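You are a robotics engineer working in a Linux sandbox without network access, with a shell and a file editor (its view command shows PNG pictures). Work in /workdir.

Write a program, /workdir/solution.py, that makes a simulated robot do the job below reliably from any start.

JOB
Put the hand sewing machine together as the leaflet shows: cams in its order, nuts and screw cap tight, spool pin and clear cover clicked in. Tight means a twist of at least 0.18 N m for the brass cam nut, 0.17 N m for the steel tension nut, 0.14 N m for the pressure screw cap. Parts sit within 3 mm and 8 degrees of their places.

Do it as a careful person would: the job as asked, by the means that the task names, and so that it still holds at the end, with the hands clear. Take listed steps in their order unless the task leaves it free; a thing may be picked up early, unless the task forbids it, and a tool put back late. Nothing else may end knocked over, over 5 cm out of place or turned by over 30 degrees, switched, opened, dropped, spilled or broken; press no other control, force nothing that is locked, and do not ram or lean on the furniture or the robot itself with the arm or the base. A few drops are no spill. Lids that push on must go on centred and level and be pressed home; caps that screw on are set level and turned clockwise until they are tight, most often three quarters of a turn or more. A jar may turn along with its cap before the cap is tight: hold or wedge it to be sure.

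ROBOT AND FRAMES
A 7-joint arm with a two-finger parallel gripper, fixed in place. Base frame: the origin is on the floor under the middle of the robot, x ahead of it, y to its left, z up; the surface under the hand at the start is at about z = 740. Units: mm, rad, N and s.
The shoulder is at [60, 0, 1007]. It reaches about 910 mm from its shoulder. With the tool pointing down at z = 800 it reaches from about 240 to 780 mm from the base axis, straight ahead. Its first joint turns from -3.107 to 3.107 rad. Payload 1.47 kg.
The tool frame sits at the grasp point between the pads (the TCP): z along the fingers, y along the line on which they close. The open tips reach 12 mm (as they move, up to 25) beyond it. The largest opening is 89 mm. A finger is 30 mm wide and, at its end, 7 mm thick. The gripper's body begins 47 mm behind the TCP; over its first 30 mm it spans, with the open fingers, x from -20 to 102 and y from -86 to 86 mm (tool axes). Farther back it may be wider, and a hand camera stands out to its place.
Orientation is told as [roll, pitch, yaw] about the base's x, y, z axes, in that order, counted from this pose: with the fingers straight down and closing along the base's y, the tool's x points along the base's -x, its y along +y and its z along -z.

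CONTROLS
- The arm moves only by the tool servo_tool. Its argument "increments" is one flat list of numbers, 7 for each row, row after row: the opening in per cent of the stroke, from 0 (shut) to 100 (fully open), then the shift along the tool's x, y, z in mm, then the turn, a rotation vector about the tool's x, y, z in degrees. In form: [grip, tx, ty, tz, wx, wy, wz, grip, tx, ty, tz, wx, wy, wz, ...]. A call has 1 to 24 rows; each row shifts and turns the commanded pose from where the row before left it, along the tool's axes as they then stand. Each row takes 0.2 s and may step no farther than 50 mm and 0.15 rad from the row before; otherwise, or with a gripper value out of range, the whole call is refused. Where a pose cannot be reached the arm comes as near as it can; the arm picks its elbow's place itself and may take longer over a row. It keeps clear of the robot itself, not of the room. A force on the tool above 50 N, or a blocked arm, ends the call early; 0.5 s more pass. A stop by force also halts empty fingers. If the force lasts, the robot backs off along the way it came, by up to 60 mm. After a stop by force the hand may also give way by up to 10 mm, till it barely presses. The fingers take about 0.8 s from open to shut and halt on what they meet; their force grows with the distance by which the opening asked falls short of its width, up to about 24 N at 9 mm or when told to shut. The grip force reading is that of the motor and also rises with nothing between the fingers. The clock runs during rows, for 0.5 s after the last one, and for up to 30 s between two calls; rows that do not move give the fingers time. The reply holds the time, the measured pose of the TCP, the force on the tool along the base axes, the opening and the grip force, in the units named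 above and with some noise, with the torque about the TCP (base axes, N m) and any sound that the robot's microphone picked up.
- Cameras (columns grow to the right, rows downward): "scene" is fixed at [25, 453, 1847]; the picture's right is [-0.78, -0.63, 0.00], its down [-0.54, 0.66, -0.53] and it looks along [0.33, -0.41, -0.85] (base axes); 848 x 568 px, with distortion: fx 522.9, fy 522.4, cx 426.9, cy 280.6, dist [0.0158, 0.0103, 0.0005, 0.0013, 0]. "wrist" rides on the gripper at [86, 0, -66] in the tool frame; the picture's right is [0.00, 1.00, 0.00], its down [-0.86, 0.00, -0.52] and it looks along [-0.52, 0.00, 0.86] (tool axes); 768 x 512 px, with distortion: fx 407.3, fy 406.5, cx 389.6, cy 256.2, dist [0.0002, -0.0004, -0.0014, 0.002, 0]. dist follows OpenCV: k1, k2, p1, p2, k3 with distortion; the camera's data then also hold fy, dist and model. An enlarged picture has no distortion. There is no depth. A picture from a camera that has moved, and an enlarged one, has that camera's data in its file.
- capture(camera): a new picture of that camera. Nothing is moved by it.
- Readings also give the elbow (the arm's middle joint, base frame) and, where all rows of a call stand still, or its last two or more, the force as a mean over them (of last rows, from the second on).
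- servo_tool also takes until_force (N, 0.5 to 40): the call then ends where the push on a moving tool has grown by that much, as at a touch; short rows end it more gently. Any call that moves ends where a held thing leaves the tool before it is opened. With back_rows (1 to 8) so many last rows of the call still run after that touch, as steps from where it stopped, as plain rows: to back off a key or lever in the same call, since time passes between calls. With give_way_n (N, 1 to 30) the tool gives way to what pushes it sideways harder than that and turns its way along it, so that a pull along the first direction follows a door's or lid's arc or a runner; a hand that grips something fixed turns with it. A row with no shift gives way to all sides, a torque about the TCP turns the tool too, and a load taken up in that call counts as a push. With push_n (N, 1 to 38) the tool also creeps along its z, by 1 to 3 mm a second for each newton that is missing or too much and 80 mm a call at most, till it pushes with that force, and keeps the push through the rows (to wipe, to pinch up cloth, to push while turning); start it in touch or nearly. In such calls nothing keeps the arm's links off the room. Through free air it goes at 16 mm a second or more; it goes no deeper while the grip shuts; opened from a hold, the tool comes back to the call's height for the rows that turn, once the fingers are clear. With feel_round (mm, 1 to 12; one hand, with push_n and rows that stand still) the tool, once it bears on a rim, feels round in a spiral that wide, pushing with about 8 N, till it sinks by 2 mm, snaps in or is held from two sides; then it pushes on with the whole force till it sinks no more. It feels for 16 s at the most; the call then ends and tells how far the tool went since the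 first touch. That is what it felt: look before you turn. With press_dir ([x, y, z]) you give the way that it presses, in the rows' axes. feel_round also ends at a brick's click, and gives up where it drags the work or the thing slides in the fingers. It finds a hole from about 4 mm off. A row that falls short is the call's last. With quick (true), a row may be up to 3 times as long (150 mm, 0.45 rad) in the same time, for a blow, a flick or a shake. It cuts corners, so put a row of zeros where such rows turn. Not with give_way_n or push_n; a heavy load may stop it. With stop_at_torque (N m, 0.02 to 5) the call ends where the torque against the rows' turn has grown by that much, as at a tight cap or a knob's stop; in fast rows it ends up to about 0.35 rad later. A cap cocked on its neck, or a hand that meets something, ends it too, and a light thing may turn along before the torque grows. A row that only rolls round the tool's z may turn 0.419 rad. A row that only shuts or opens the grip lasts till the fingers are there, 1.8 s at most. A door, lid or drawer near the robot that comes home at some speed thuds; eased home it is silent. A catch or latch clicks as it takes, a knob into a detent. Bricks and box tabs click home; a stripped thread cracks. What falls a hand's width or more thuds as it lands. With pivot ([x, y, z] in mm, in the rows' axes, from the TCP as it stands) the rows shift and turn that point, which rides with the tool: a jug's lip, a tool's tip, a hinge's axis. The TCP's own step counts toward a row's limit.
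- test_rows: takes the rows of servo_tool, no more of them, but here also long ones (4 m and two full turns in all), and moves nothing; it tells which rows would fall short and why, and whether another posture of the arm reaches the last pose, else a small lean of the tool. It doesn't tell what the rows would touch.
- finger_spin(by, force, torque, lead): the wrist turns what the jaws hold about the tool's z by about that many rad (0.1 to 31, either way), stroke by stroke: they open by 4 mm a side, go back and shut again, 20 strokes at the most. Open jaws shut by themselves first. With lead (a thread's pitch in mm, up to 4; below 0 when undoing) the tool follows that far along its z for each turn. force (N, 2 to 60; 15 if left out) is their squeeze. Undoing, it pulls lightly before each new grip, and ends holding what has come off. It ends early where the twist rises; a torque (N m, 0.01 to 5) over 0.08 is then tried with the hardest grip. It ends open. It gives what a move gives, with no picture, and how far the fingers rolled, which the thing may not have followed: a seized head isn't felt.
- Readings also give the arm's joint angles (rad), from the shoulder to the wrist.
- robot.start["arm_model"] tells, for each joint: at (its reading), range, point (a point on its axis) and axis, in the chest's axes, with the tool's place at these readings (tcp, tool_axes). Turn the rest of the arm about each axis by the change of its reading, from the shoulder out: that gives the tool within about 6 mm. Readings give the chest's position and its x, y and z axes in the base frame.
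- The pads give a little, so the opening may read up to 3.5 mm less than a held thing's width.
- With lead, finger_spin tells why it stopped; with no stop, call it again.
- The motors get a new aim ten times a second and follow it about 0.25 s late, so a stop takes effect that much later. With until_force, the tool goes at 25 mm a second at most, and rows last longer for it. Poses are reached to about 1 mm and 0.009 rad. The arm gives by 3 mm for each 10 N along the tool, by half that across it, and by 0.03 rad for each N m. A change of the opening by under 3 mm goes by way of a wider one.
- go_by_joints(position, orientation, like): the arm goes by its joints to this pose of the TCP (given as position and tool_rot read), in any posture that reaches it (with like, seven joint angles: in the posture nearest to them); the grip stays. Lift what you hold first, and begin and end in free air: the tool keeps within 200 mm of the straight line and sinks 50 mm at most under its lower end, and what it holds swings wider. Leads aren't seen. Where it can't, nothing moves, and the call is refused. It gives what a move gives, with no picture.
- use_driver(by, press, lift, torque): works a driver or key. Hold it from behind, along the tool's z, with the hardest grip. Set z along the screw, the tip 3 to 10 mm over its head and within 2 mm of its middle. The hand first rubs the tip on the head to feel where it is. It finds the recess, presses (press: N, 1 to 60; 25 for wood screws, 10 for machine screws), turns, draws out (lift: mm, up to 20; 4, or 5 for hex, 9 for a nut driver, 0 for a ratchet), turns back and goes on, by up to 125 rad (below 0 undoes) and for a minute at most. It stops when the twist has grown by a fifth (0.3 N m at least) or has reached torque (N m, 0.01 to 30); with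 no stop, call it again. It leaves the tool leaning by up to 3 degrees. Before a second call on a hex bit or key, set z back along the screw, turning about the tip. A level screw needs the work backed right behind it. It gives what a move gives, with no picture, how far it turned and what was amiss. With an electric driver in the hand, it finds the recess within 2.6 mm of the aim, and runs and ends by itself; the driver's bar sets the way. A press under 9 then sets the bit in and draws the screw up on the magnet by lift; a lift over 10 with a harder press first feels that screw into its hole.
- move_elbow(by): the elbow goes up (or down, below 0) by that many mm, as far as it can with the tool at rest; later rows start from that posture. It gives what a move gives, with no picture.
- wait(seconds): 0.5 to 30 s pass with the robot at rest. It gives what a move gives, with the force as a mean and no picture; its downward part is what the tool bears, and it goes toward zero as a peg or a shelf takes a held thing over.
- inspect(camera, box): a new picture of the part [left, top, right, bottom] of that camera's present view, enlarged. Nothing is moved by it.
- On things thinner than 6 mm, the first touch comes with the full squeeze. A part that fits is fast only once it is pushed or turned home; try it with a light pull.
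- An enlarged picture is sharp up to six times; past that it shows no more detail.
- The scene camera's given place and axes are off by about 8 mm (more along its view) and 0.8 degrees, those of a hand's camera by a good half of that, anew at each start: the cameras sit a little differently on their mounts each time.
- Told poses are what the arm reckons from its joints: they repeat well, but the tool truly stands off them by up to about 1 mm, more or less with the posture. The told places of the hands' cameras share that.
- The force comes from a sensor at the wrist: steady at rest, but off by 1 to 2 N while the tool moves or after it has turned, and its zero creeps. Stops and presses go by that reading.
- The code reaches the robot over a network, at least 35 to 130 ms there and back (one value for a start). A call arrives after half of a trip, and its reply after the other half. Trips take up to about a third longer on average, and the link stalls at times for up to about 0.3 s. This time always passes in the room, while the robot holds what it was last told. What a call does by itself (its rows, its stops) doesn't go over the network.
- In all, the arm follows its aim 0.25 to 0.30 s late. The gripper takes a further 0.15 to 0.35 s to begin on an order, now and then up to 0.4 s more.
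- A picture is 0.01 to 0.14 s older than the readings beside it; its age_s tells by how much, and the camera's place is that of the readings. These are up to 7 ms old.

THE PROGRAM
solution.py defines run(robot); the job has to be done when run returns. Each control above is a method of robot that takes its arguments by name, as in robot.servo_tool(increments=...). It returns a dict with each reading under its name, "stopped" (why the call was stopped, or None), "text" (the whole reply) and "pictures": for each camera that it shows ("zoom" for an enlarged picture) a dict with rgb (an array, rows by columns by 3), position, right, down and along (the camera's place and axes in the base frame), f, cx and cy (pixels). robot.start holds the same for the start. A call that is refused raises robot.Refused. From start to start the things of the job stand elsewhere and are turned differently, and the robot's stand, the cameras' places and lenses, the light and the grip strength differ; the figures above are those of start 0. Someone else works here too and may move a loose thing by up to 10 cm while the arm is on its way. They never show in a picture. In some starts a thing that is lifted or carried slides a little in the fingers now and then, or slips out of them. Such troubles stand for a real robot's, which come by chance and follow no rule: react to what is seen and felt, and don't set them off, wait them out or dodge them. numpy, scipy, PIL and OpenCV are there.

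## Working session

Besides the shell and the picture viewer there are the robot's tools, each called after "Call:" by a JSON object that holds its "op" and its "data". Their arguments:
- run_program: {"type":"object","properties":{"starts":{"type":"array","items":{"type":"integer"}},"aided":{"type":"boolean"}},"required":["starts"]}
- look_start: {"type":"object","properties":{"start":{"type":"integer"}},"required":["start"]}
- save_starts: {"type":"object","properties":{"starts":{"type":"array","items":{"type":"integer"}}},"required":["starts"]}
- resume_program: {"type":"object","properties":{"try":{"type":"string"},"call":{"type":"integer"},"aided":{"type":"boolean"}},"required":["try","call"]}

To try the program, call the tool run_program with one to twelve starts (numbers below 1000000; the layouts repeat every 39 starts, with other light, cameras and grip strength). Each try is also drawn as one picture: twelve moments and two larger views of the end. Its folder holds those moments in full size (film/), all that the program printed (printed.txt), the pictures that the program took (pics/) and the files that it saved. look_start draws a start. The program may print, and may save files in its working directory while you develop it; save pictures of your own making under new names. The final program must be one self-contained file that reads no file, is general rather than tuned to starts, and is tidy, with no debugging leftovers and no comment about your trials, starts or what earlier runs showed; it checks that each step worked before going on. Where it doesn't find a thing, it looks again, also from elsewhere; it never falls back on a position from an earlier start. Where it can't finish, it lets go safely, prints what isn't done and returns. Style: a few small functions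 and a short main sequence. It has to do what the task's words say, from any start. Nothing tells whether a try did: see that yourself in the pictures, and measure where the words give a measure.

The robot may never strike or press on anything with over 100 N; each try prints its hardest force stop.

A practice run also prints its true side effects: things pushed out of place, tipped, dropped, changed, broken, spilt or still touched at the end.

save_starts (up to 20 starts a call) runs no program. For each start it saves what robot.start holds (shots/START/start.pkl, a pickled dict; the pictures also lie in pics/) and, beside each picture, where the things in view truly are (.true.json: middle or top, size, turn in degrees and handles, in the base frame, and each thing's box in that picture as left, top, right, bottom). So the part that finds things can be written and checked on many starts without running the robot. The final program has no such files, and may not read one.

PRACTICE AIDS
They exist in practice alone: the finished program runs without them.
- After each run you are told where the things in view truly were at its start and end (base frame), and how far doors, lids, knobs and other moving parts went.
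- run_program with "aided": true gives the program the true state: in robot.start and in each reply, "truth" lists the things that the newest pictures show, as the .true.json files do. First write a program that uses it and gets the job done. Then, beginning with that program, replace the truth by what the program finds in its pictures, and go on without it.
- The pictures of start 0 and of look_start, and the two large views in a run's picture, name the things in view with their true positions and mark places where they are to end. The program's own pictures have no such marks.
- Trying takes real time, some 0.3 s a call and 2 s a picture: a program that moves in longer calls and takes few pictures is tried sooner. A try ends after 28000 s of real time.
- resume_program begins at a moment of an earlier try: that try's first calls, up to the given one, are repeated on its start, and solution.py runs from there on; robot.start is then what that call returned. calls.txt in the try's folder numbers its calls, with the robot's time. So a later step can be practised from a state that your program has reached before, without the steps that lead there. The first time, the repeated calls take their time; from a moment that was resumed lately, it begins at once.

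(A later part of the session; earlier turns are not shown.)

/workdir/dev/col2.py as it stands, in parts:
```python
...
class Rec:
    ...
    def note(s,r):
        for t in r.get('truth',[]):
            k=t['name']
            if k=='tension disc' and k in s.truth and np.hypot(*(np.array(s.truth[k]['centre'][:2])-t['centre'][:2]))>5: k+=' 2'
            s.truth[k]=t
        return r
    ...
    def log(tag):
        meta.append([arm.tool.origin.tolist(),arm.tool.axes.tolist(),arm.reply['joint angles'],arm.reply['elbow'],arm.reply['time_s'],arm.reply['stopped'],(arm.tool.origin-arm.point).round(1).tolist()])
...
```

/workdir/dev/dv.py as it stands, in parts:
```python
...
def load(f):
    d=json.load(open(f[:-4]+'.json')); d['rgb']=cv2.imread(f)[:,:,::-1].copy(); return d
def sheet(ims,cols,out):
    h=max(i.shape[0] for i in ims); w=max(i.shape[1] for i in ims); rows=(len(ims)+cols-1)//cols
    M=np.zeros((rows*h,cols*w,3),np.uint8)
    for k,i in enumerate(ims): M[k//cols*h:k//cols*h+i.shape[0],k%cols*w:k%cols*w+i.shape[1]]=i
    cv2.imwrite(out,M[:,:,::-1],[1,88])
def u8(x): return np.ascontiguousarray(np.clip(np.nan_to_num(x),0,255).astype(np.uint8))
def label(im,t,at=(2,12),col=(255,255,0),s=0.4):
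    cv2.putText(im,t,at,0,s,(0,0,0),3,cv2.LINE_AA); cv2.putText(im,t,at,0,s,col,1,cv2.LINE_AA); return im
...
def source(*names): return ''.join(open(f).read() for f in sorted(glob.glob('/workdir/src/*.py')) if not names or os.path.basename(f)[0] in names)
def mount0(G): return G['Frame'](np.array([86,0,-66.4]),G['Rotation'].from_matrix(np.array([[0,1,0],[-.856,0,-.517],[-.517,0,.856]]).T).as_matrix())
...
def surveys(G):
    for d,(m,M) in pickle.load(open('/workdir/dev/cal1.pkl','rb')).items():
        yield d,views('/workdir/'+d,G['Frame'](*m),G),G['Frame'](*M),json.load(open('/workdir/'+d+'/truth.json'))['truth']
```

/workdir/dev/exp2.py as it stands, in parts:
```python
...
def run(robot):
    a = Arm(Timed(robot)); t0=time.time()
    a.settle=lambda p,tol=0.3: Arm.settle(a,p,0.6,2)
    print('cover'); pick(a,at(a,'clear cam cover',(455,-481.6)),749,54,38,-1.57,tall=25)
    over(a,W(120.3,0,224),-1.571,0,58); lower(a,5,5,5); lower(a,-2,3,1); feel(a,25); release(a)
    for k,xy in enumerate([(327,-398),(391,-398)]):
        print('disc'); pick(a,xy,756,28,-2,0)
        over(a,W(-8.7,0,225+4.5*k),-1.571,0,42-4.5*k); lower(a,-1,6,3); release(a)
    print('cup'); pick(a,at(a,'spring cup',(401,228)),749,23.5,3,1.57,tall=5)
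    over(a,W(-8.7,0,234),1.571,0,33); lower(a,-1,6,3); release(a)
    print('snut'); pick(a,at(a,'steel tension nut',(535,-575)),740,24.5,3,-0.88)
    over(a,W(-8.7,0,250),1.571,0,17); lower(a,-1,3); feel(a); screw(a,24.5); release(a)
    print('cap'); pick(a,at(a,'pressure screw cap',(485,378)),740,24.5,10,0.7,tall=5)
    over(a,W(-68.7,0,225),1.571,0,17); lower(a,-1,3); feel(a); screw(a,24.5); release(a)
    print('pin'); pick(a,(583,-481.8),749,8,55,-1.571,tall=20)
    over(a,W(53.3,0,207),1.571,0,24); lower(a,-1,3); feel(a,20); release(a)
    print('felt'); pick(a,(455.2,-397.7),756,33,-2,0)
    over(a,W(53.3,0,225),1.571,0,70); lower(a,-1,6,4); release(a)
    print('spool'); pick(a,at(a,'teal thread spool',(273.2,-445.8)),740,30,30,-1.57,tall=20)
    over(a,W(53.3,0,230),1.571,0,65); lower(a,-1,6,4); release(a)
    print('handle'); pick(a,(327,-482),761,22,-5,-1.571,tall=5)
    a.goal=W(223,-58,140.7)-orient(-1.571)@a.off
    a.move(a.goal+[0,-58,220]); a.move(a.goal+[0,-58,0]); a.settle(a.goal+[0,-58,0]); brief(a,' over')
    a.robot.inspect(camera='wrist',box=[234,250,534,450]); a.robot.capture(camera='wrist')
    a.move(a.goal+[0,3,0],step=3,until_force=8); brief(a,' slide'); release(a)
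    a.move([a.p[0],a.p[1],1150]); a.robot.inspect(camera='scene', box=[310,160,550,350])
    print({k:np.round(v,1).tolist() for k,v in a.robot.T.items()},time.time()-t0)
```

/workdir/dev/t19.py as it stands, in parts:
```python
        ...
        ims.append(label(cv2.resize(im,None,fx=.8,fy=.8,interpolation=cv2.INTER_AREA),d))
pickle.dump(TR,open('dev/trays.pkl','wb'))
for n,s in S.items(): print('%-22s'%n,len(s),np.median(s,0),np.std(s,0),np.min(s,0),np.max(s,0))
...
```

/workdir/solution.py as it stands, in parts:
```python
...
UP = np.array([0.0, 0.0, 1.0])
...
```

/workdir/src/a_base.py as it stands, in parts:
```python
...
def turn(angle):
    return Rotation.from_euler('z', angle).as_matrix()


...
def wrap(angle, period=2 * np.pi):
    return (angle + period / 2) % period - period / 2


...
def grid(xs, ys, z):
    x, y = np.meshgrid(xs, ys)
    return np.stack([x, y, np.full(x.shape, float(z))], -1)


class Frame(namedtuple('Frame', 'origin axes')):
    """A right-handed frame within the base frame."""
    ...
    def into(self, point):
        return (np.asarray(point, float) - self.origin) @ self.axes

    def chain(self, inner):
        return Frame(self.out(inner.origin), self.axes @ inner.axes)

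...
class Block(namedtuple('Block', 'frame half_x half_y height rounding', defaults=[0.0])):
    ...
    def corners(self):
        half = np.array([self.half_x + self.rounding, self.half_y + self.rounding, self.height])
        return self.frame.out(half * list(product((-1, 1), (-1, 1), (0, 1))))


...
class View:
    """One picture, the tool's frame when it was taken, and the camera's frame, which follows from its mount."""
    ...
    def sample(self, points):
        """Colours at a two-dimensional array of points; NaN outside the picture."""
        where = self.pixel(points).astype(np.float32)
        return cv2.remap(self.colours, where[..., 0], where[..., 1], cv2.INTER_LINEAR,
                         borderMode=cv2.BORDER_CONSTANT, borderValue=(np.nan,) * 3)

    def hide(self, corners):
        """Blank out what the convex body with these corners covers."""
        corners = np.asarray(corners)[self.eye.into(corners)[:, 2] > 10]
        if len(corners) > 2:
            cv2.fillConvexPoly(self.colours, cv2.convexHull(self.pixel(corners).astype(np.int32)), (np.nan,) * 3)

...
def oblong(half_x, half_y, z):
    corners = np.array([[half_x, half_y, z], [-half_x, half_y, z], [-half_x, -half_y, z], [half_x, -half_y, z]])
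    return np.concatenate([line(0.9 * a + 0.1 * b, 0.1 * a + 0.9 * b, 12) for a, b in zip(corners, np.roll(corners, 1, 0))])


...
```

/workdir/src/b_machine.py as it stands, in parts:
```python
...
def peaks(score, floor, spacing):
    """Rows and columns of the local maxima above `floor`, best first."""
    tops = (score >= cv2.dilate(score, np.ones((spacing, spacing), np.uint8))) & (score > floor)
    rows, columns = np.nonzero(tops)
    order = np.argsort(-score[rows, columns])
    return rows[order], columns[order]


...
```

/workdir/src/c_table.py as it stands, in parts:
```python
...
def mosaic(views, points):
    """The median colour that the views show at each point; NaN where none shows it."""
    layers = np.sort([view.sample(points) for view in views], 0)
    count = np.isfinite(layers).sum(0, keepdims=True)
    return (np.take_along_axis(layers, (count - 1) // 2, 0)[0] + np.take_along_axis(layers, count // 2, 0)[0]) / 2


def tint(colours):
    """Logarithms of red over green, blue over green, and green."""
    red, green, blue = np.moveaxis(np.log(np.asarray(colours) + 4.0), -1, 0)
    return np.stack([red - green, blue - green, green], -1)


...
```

View /workdir/v/a.jpg

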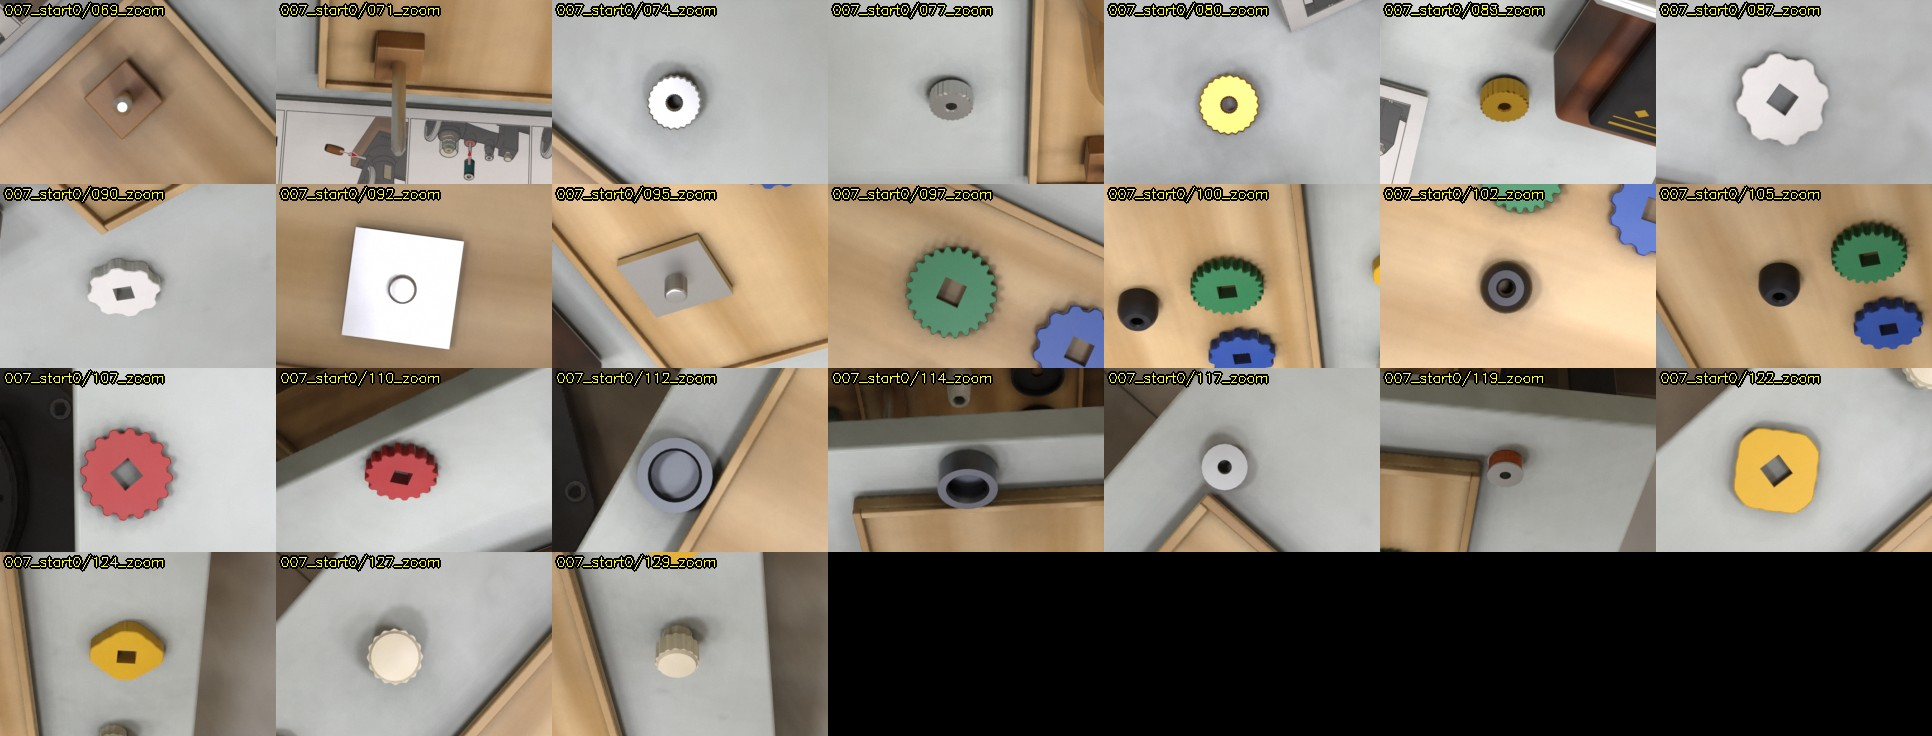

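```bash
cd /workdir; cat > src/d_parts.py <<'E'


# ---------------------------------------------------------------- the parts
# A part's frame has its origin at the middle of its foot. `face` is the outline that shows from above,
# `side` the radius and span of its upright wall, `period` the turn after which it looks the same (0 if round),
# `colour` its tint against the table at the radius `patch`, and `grip` the fingertips' best and highest level.

Kind = namedtuple('Kind', 'name radius height face side period patch colour grip perch', defaults=[0.0])
QUARTER = np.pi / 2


def rims(z, *radii):
    return np.concatenate([rim(radius, z) for radius in radii])


def cam(colour_name, lobes, colour):
    face = np.concatenate([rim(19.7, 8, lobes), oblong(5.27, 5.27, 8)])
    return Kind(colour_name + ' cam', 21.0, 8, face, None, QUARTER, 13, colour, (1.5, 4))


def barrel():
    """The outline of the crank handle, which lies along its x axis."""
    xs = np.linspace(-23, 23, 24)[:, None] + [0, 0.1]
    sides = [np.stack([xs, sign * (11.2 - 2.5 * np.abs(xs / 25) ** 2.8), 0 * xs + 11.5], -1) for sign in (-1, 1)]
    ends = [rim(8.7, x, span=np.pi)[..., ::-1] + [0, 0, 11.5] for x in (-25, 25)]
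    return np.concatenate(sides + ends)


CAMS = [cam('blue', 12, (-0.34, 0.65, -0.86)), cam('green', 24, (-0.69, -0.38, -0.42)), cam('red', 16, (1.09, 0, -1.2)),
        cam('white', 8, (0.03, 0, 0.21)), cam('yellow', 4, (0.25, -1.12, -0.07))]
CASE = Kind('bobbin case', 16.8, 15, rims(15, 16.8, 12.7), (16.8, 1, 14), 0, 14.7, (0, 0.04, -0.8), (7, 10))
BOBBIN = Kind('bobbin', 10.35, 11, rims(11, 10.35, 3.2), None, 0, 7, (0.03, 0, -0.2), (5.5, 7))
PLATE = Kind('cover plate', 6.0, 18, oblong(25.1, 25.1, 6), (6, 7, 17), QUARTER, 16, (0.03, 0.02, -0.1), (10, 12))
BRASS_NUT = Kind('brass cam nut', 13.2, 13, rims(13, 13.2, 3.9), (13.4, 1, 12), 0, 9, (0.24, -1, -0.2), (3, 8))
COVER = Kind('clear cover', 27.0, 61, rims(0, 27, 23.3), (27, 2, 58), 0, 25, (0.16, -0.3, -0.5), (38, 46))
DISC = Kind('tension disc', 14.0, 4.5, np.concatenate([rim(14, 2), rim(4.2, 4.5)]), None, 0, 9, (0.03, 0, -0.2), (-2, -1), 7)
CUP = Kind('spring cup', 11.7, 16, np.concatenate([rim(11.7, 10), rims(16, 8, 4.4)]), (11.7, 1, 9), 0, 8, (0.04, 0, -1.3), (3, 7))
CAP = Kind('screw cap', 12.3, 24, np.concatenate([rim(12, 22), rim(10.5, 24)]), (12.3, 8, 21), 0, 7, (0.07, -0.1, 0.17), (10, 16))
STEEL_NUT = Kind('steel tension nut', 11.9, 13, rims(13, 11.7, 3.9), (11.9, 1, 12), 0, 8, (0.03, 0, -0.1), (3, 8))
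PIN = Kind('spool pin', 4.0, 80, oblong(13.5, 13.5, 15), (4, 20, 76), QUARTER, 10, (0.35, -0.41, -0.72), (50, 62))
FELT = Kind('spool felt', 16.7, 5, rims(5, 16.7, 4.5), None, 0, 11, (1.15, 0, -1.4), (-2, 0), 7)
SPOOL = Kind('thread spool', 15.0, 56, rims(56, 15, 4.6), (14, 4, 52), 0, 10, (0.03, 0, 0.2), (30, 44))
HANDLE = Kind('crank handle', 11.2, 23, barrel(), None, np.pi, 6, (0.45, -0.59, -0.74), (6.5, 8))
KINDS = [*CAMS, CASE, BOBBIN, PLATE, BRASS_NUT, COVER, DISC, DISC, CUP, CAP, STEEL_NUT, PIN, FELT, SPOOL, HANDLE]


def edge_field(colours):
    """Edge directions as complex numbers of twice their angle, of size 1 at most."""
    logs = cv2.GaussianBlur(np.log(colours + 8), (0, 0), 0.6)
    slope = cv2.Sobel(logs, -1, 1, 0) + 1j * cv2.Sobel(logs, -1, 0, 1)
    field = np.nan_to_num((slope ** 2).sum(-1))
    return field / (np.abs(field) + 0.15)


def stamp(edges, values, step):
    """A filter kernel that averages these values along an outline."""
    where = edges[:, 0, 1::-1] / step
    size = int(np.abs(where).max()) + 2
    kernel = np.zeros((2 * size + 1,) * 2, np.float32)
    for corner in product((0, 1), (0, 1)):
        cell = np.floor(where).astype(int) + corner
        np.add.at(kernel, tuple((cell + size).T), values * np.prod(1 - np.abs(where - cell), 1) / len(edges))
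    return kernel


def likeness(kind, colours, white, step):
    """How well a kind's outline and colour fit at each point of a top view, and its best turn there."""
    field, best, turns = edge_field(colours), np.full(colours.shape[:2], -1.0), np.zeros(colours.shape[:2])
    for yaw in np.arange(0, kind.period or 0.01, 0.0873 * step):
        edges = kind.face @ turn(yaw).T
        across = -np.exp(2j * np.arctan2(*(edges[:, 1] - edges[:, 0]).T[1::-1]))
        score = sum(cv2.filter2D(part(field), -1, stamp(edges, part(across), step)) for part in (np.real, np.imag))
        turns[score > best], best = yaw, np.maximum(best, score)
    off = np.nan_to_num(tint(colours) - white - kind.colour, nan=1.0) * [1, 1, 0.35]
    return best - 0.8 * cv2.filter2D(np.linalg.norm(off, axis=2), -1, stamp(rim(kind.patch, 0), 1.0, step)), turns
E
cat > dev/t20.py <<'E'
from dv import *
exec(source('a','b','c','d'))
FB=[np.array(list(product((-16,16),(s*43,s*(54+k)),(z0,z1)))) for s in(-1,1) for k,z0,z1 in((0,-10,13),(14,-35,-8))]+[np.array(list(product((-25,22),(-60,60),(-47,-50))))]
TR=pickle.load(open('dev/trays.pkl','rb'))
NAME={'bobbin':'orange bobbin','cover plate':'bobbin cover plate','clear cover':'clear cam cover','screw cap':'pressure screw cap','spool felt':'red spool felt','thread spool':'teal thread spool','crank handle':'wooden crank handle'}
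def tn(k): return NAME.get(k.name,k.name.replace(' cam',' stitch cam') if k.name.endswith('cam') else k.name)
R={}; ims=[]
for i,(d,V,M,T) in enumerate(surveys(globals())):
    if i%2!=int(sys.argv[1]): continue
    t0=time.time(); V=V[:11]
    for v in V:
        for b in MACHINE: v.hide(box(M,*b).corners())
        for b in FB: v.hide(v.tool.out(b))
    trays,white=TR[d]; trays=[Frame(*t) for t in trays]
    P=M.out(grid(np.arange(-500,600),np.arange(-240,330),0))
    P[...,2]+=TRAY_FLOOR*sum((np.abs(t.into(P))[...,:2]<TRAY).all(-1) for t in trays)
    C={}; out={}
    for k in KINDS:
        if k.name in out: continue
        z=round((np.median(k.face[...,2])+k.perch)/3)*3
        if z not in C: C[z]=mosaic(V,P+z*UP)
        s,y=likeness(k,C[z],white,1.0)
        r,c=peaks(s,-0.5,21); out[k.name]=[(P[a,b],y[a,b]+M.yaw,s[a,b]) for a,b in zip(r[:8],c[:8])]
    R[d]=(out,T,tuple(M)); print(d,round(time.time()-t0),len(C),flush=True)
pickle.dump(R,open('dev/det%s.pkl'%sys.argv[1],'wb'))
E
cat > dev/t21.py <<'E'
from dv import *
exec(source('a','b','c','d'))
exec(''.join(l for l in open('dev/t20.py') if l.startswith(('NAME','def tn'))))
R={**pickle.load(open('dev/det0.pkl','rb')),**pickle.load(open('dev/det1.pkl','rb'))}
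for k in {k.name:k for k in KINDS}.values():
    good=[];bad=[];err=[];who=[];mar=[];ye=[]
    for d,(out,T,M) in R.items():
        tt=[t for n,t in T.items() if n.replace(' 2','')==tn(k)]
        if not tt: good.append(out[k.name][0][2]); bad.append(out[k.name][1][2]); who.append('?'); mar.append(good[-1]-bad[-1]); continue
        ds=np.array([[np.hypot(*(p[:2]-t['centre'][:2])) for t in tt] for p,y,s in out[k.name]])
        g=[out[k.name][np.argmin(x)][2] if x.min()<6 else -1 for x in ds.T]; good+=g; err+=list(ds.min(0))
        if k.period: ye.append(np.degrees(wrap(out[k.name][np.argmin(ds[:,0])][1]-np.radians(tt[0]['yaw']),k.period if k is not HANDLE else QUARTER)))
        b=[(s,p) for (p,y,s),x in zip(out[k.name],ds.min(1)) if x>6] or [(-1,np.zeros(3))]
        bad.append(b[0][0]); mar.append(min(g)-b[0][0]); n=min(T,key=lambda n:np.hypot(*(b[0][1][:2]-T[n]['centre'][:2])))
        who.append((d[9:],n if np.hypot(*(b[0][1][:2]-T[n]['centre'][:2]))<20 else Frame(*M).into(b[0][1])[:2].round().tolist()))
    print('%-18s good %s bad %s margin %s err %s yaw %s'%(k.name,np.percentile(good,[0,10,50]),np.percentile(bad,[50,100]),np.sort(mar)[:3],np.percentile(err or [0],[50,100]),np.round(np.abs(ye or [0]).max())),[who[i] for i in np.argsort(mar)[:2]])
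E
export OMP_NUM_THREADS=1; (python3 dev/t20.py 0 & python3 dev/t20.py 1; wait) | tail -3; python3 dev/t21.py
```

```text
runs/015_start37 14 7
runs/015_start35 14 7
runs/016_start24 14 7
blue cam           good [0.52 0.6  0.66] bad [-0.17 -0.11] margin [0.67 0.75 0.77] err [1.27 3.66] yaw 3.0 [('start2', 'bobbin case'), ('start13', 'bobbin case')]
green cam          good [0.14 0.16 0.26] bad [-0.37 -0.32] margin [0.48 0.52 0.53] err [1.02 4.16] yaw 7.0 [('start2', 'teal thread spool'), ('start11', 'teal thread spool')]
red cam            good [0.4  0.42 0.47] bad [0.25 0.29] margin [0.12 0.17 0.17] err [1.29 4.49] yaw 5.0 [('start16', 'red spool felt'), ('start2', 'red spool felt')]
white cam          good [0.83 0.87 0.9 ] bad [0.23 0.25] margin [0.64 0.64 0.65] err [1.04 3.58] yaw 2.0 [('start5', 'tension disc 2'), ('start0', [501.0, 276.0])]
yellow cam         good [0.69 0.76 0.83] bad [0.02 0.14] margin [0.59 0.61 0.73] err [1.   3.71] yaw 3.0 [('start16', 'brass cam nut'), ('start11', 'brass cam nut')]
bobbin case        good [0.54 0.7  0.8 ] bad [0.48 0.56] margin [-0.02  0.15  0.21] err [0.96 3.41] yaw 0 [('start9', 'spring cup'), ('start37', 'spring cup')]
bobbin             good [0.55 0.62 0.71] bad [0.75 0.89] margin [-0.32 -0.24 -0.19] err [0.99 3.23] yaw 0 [('start5', [346.0, 112.0]), ('start1', [382.0, 38.0])]
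cover plate        good [0.39 0.58 0.77] bad [0.44 0.58] margin [-0.18  0.04  0.16] err [1.37 3.93] yaw 3.0 [('start37', [520.0, 329.0]), ('start35', [-468.0, -207.0])]
brass cam nut      good [0.56 0.65 0.81] bad [0.21 0.26] margin [0.34 0.44 0.46] err [0.9 3.2] yaw 0 [('start22', 'yellow stitch cam'), ('start11', 'yellow stitch cam')]
clear cover        good [0.25 0.28 0.33] bad [0.45 0.51] margin [-0.23 -0.23 -0.2 ] err [2.26 3.88] yaw 0 [('start35', 'green stitch cam'), ('start16', 'green stitch cam')]
tension disc       good [0.71 0.75 0.79] bad [0.54 0.72] margin [0.07 0.12 0.12] err [1.4  4.53] yaw 0 [('start35', [422.0, 89.0]), ('start9', [384.0, 66.0])]
spring cup         good [0.53 0.59 0.66] bad [0.4  0.57] margin [-0.01  0.09  0.1 ] err [0.86 4.79] yaw 0 [('start4', 'bobbin case'), ('start24', 'bobbin case')]
screw cap          good [0.66 0.75 0.86] bad [0.47 0.81] margin [-0.06  0.03  0.07] err [1.09 1.82] yaw 0 [('start4', 'steel tension nut'), '?']
steel tension nut  good [0.55 0.57 0.82] bad [0.6 0.8] margin [-0.1   0.    0.02] err [1.56 1.86] yaw 0 [('start11', 'orange bobbin'), '?']
spool pin          good [0.28 0.37 0.52] bad [0.34 0.49] margin [0.01 0.02 0.03] err [0.89 0.89] yaw 0.0 ['?', '?']
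spool felt         good [0.86 0.87 0.89] bad [0.4  0.53] margin [0.36 0.4  0.41] err [0.97 3.04] yaw 0 [('start13', 'red stitch cam'), ('start21', 'red stitch cam')]
thread spool       good [0.89 0.9  0.95] bad [0.27 0.43] margin [0.53 0.56 0.59] err [1.51 2.96] yaw 0 [('start27', [-322.0, 31.0]), ('start5', [383.0, 311.0])]
crank handle       good [-1.   -1.    0.45] bad [0.31 0.5 ] margin [-1.5  -1.49 -1.48] err [4.88 7.49] yaw 24.0 [('start16', 'wooden crank handle'), ('start3', 'wooden crank handle')]
```

```bash
cd /workdir; ls src dev/det*; cat > dev/t22.py <<'E'
from dv import *
exec(source('a','b','c','d'))
exec(''.join(l for l in open('dev/t20.py') if l.startswith(('NAME','def tn'))))
R={**pickle.load(open('dev/det0.pkl','rb')),**pickle.load(open('dev/det1.pkl','rb'))}
for d,(out,T,M) in sorted(R.items()):
    M=Frame(*M); left=list(KINDS); got=[]
    cand=sorted([(s,i,j) for i,k in enumerate(KINDS) for j,(p,y,s) in enumerate(out[k.name])],reverse=True); done=set()
    for s,i,j in cand:
        k=KINDS[i]; p,y,_=out[k.name][j]
        if i in done or any(np.hypot(*(p-q)[:2])<max(k.radius,k.patch)+max(o.radius,o.patch)-3 for o,q,_,_ in got): continue
        done.add(i); got.append((k,p,y,s))
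    msg=[]; E=[]
    for k,p,y,s in got:
        tt=[t for n,t in T.items() if n.replace(' 2','')==tn(k)]
        if not tt:
            if k is not PIN or np.hypot(*(M.into(p)[:2]-[415,100]))>60: msg.append(f'?{k.name} {M.into(p)[:2].round()} {s:.2f}')
            continue
        e=min(((p[:2]-t['centre'][:2]) for t in tt),key=np.linalg.norm)
        if k is HANDLE: msg.append(f'H {(e@M.axes[:2,:2]).round()} {np.degrees(wrap(y-np.radians(tt[0]["yaw"]),np.pi)):.0f}')
        elif np.linalg.norm(e)>6: msg.append(f'BAD {k.name} {M.into(p)[:2].round()} {s:.2f}')
        else: E.append(e)
    print(d[5:],len(got),np.mean(E,0),np.linalg.norm(E,axis=1).max().round(1),msg)
E
python3 dev/t22.py
```

```text
dev/det0.pkl
dev/det1.pkl

src:
a_base.py
b_machine.py
c_table.py
d_parts.py
014_start0 19 [0.21 0.52] 2.0 ['?screw cap [-445.   -1.] 0.75', '?steel tension nut [508.  50.] 0.51', 'BAD clear cover [-350.  -94.] 0.45', 'H [4. 1.] -1', 'BAD green cam [551. 329.] -0.49']
014_start1 19 [ 0.49 -0.34] 1.8 ['?screw cap [-260. -118.] 0.90', '?steel tension nut [382.  38.] 0.88', 'H [5. 0.] -0', 'BAD clear cover [-264.  -30.] 0.44', 'BAD green cam [569. 234.] -0.46']
014_start10 19 [ 1.35 -0.45] 3.0 ['?screw cap [-260.  -94.] 0.88', '?steel tension nut [495.  35.] 0.64', 'H [6. 0.] -1', '?spool pin [-500.  230.] 0.44']
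014_start11 19 [ 0.27 -0.03] 1.8 ['H [ 4. -0.] -5', 'BAD clear cover [-376. -144.] 0.41', 'BAD green cam [588. 195.] -0.50']
014_start2 19 [0.23 0.7 ] 2.3 ['?screw cap [-345.  -46.] 0.86', 'H [4. 2.] 83', '?spool pin [ 438. -179.] 0.28']
014_start3 19 [1.69 0.23] 2.7 ['?steel tension nut [386.  81.] 0.84', '?screw cap [-79. 270.] 0.74', 'H [6. 2.] -0', 'BAD clear cover [-451.  -21.] 0.34', 'BAD green cam [446. 225.] -0.47']
014_start4 19 [0.4  0.11] 1.9 ['BAD screw cap [332.  75.] 0.81', 'H [ 4. -1.] -0', '?spool pin [ 338. -240.] 0.50', 'BAD steel tension nut [336. 229.] 0.35']
014_start5 19 [-0.99 -3.06] 4.8 ['?steel tension nut [346. 112.] 0.91', '?screw cap [-449. -100.] 0.77', 'H [-1. -3.] -0']
014_start6 19 [-0.32  0.7 ] 2.2 ['?screw cap [-256.  -34.] 0.90', 'H [4. 0.] -2']
014_start7 19 [-1.03 -0.02] 2.5 ['?steel tension nut [371. 112.] 0.85', '?screw cap [-145.  142.] 0.79', 'BAD clear cover [-286. -144.] 0.43', 'H [10. -1.] 0', 'BAD green cam [599. 191.] -0.43']
014_start8 19 [0.37 0.7 ] 2.2 ['?steel tension nut [317.  79.] 0.84', '?screw cap [-430. -102.] 0.78', 'H [5. 3.] 0', 'BAD clear cover [-434. -175.] 0.31', 'BAD green cam [ 192. -240.] -0.48']
014_start9 19 [1.78 0.72] 3.5 ['?steel tension nut [383.  67.] 0.92', '?screw cap [-252.  -86.] 0.89', 'H [5. 3.] 1']
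015_start13 19 [-0.1   0.08] 2.2 ['?screw cap [-261. -141.] 0.90', '?steel tension nut [313. 118.] 0.90', 'H [5. 1.] 66', 'BAD clear cover [-347.  -58.] 0.47', 'BAD green cam [550. 288.] -0.48']
015_start16 19 [ 0.73 -0.07] 1.7 ['?screw cap [-376.  -37.] 0.85', '?steel tension nut [181. 141.] 0.82', 'BAD clear cover [-284. -149.] 0.51', 'H [6. 0.] -1', 'BAD green cam [ 131. -240.] -0.44']
015_start21 19 [0.25 2.11] 3.2 ['?screw cap [-144.  220.] 0.66', 'BAD clear cover [-345.  -52.] 0.50', 'H [2. 0.] 2', 'BAD green cam [599. 319.] -0.48']
015_start22 18 [0.05 1.41] 2.3 ['?screw cap [-266.   98.] 0.88', 'H [5. 1.] 24', 'BAD clear cover [-264.  -85.] 0.40']
015_start27 19 [-0.06 -0.46] 2.8 ['?steel tension nut [237. 129.] 0.76', 'H [-7.  0.] 4', '?spool pin [-500.  238.] 0.37', 'BAD clear cover [-422. -186.] 0.33', 'BAD green cam [ 520. -240.] -0.46']
015_start33 19 [-0.06  0.09] 1.2 ['?screw cap [-370.  -26.] 0.89', '?steel tension nut [170. 220.] 0.66', 'BAD clear cover [-353.  -78.] 0.47', 'H [4. 1.] -3', 'BAD green cam [344. 327.] -0.48']
015_start35 19 [0.08 0.13] 2.5 ['?steel tension nut [421.  89.] 0.94', '?screw cap [-293.  -15.] 0.86', 'BAD clear cover [-338.  -82.] 0.48', 'H [-6.  5.] 6', 'BAD green cam [517. 199.] -0.48']
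015_start37 19 [ 0.17 -0.47] 2.2 ['?screw cap [-256.  105.] 0.89', 'H [ 5. -0.] 73', 'BAD cover plate [520. 329.] 0.58', '?steel tension nut [477. 130.] 0.49', 'BAD clear cover [-441.  -15.] 0.32', 'BAD green cam [-500. -179.] -0.47']
016_start24 19 [ 0.21 -0.36] 1.9 ['?steel tension nut [364.  42.] 0.87', 'BAD clear cover [-350.  -48.] 0.44', 'H [-5.  3.] 11', 'BAD green cam [-500.  128.] -0.45']
```

```bash
cd /workdir; cat > dev/t23.py <<'E'
from dv import *
exec(source('a','b','c','d'))
FB=[np.array(list(product((-16,16),(s*43,s*(54+k)),(z0,z1)))) for s in(-1,1) for k,z0,z1 in((0,-10,13),(14,-35,-8))]+[np.array(list(product((-25,22),(-60,60),(-47,-50))))]
TR=pickle.load(open('dev/trays.pkl','rb')); ims=[]
for d,V,M,T in surveys(globals()):
    m=[t for n,t in T.items() if 'machine' in n]
    V=V[:11]; mt=Frame(V[0].tool.into(V[0].eye.origin),V[0].tool.axes.T@V[0].eye.axes)
    print(d[5:],M.origin,round(np.degrees(M.yaw),2),[(t['centre'],t['yaw']) for t in m],mt.origin,np.degrees(Rotation.from_matrix(mount0(globals()).axes.T@mt.axes).as_rotvec()))
    for v in V:
        for b in MACHINE: v.hide(box(M,*b).corners())
        for b in FB: v.hide(v.tool.out(b))
    t=Frame(*TR[d][0][1])
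    ims.append(label(u8(np.hstack([mosaic(V,t.out(grid(np.arange(-20,100,.7),np.arange(180,60,-.7),z))) for z in (24,)])),d[9:]))
sheet(ims,7,'v/a.jpg')
E
python3 dev/t23.py
```

```text
014_start0 [484.94 -66.2  740.  ] -89.96 [] [ 89.64   3.82 -65.28] [0.07 0.33 0.04]
014_start1 [425.6  401.64 739.95] -45.06 [] [ 84.88   1.73 -70.22] [-0.17 -0.16 -0.4 ]
014_start10 [355.57 472.49 740.04] -45.02 [] [ 91.81  -2.43 -66.09] [0.07 0.03 0.32]
014_start11 [435.33 133.49 740.21] -89.95 [] [ 88.8    3.27 -67.48] [-0.34  0.41  0.06]
014_start2 [390.24 367.29 740.16] -44.94 [] [ 84.36  -2.04 -59.82] [-0.12 -0.44  0.09]
014_start3 [426.31 402.51 740.15] -45.05 [] [ 87.98  -2.18 -75.91] [-0.24 -0.56 -0.03]
014_start4 [535.09 133.61 740.17] -90.14 [] [ 82.48  -3.15 -66.56] [-0.06  0.64 -0.06]
014_start5 [483.99  81.16 739.35] -90.12 [] [ 82.44  -0.05 -59.33] [-0.32  0.48  0.17]
014_start6 [319.02 437.95 740.15] -45.06 [] [ 84.7   -1.37 -60.31] [-0.19 -0.04  0.12]
014_start7 [434.44 -66.5  739.62] -89.88 [] [ 86.59   0.32 -67.38] [-0.15 -0.03  0.29]
014_start8 [389.93 367.67 739.98] -44.83 [] [ 91.76  -6.08 -64.98] [-0.32 -0.36  0.31]
014_start9 [486.98 -65.78 741.14] -89.82 [] [ 87.54   6.27 -68.3 ] [-0.48  0.02 -0.21]
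015_start13 [485.13  84.31 740.39] -89.89 [] [ 84.98  -1.84 -64.48] [0.29 0.35 0.49]
015_start16 [390.07 437.48 740.19] -45.08 [] [ 88.14  -0.88 -69.14] [-0.59 -0.2  -0.11]
015_start21 [484.8  -15.3  740.22] -90.2 [] [ 86.46   1.27 -60.78] [-0.27 -0.29 -0.3 ]
015_start22 [485.1   84.57 740.34] -89.9 [] [ 84.09   1.8  -66.42] [ 0.32  0.21 -0.04]
015_start27 [434.76 -16.28 739.81] -89.91 [] [ 82.48  -0.01 -63.6 ] [ 0.23  0.18 -0.21]
015_start33 [434.9   33.65 740.11] -89.96 [] [ 85.43  -1.95 -58.57] [0.41 0.08 0.22]
015_start35 [485.07  33.96 740.01] -89.93 [] [ 88.12  -0.16 -59.52] [ 0.14 -0.37  0.15]
015_start37 [354.61 401.54 739.8 ] -44.98 [] [ 89.07   0.84 -69.22] [0.05 0.24 0.15]
016_start24 [435.16  33.4  740.19] -90.05 [] [ 83.65   2.25 -61.97] [-0.04 -0.   -0.06]
```

View /workdir/v/a.jpg

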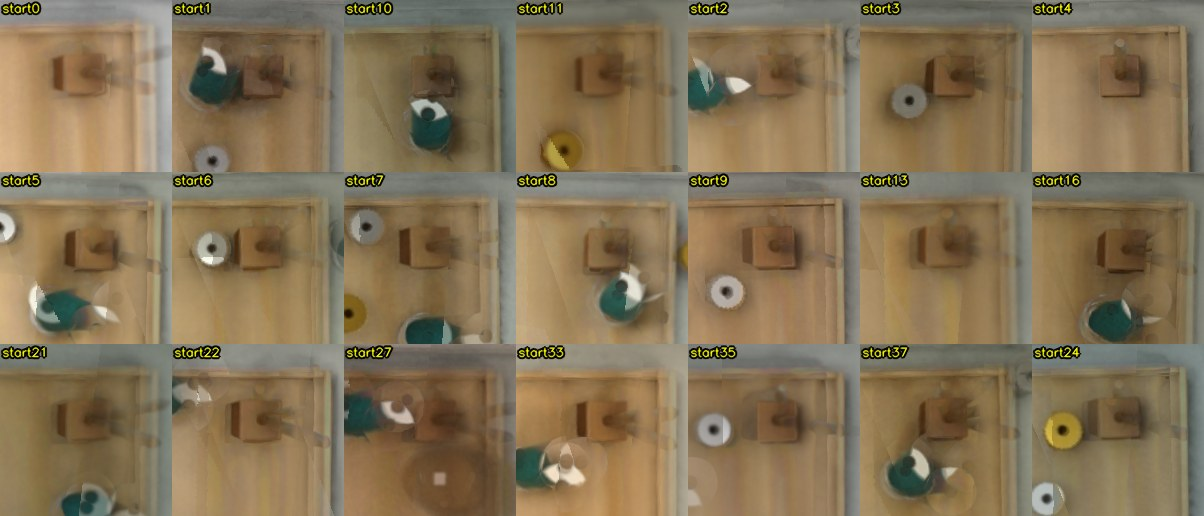

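```bash
cd /workdir; cat > dev/t24.py <<'E'
from dv import *
exec(source('a','b','c','d'))
ims=[]
for d,V,M,T in surveys(globals()):
    z=sorted(glob.glob(d+'/pics/*_zoom.png'))[0]; v=V[10]; mt=Frame(v.tool.into(v.eye.origin),v.tool.axes.T@v.eye.axes)
    Z=View(load(z),v.tool,mt)
    S=M.chain(Frame([238,158,0],Rotation.from_euler('x',np.pi/2-0.55).as_matrix()))
    P=S.out(grid(np.arange(-30,455,1.),np.arange(330,-20,-1.),0))
    if len(ims)<6 and d[-1] in '0279': ims.append(label(u8(Z.sample(P)),d))
    if len(ims)==6: ims.append(u8(v.sample(P))); ims.append(cv2.resize(Z.rgb,None,fx=.63,fy=.63))
sheet(ims[:8],4,'v/a.jpg')
E
python3 dev/t24.py
```

```text
(no output)
```

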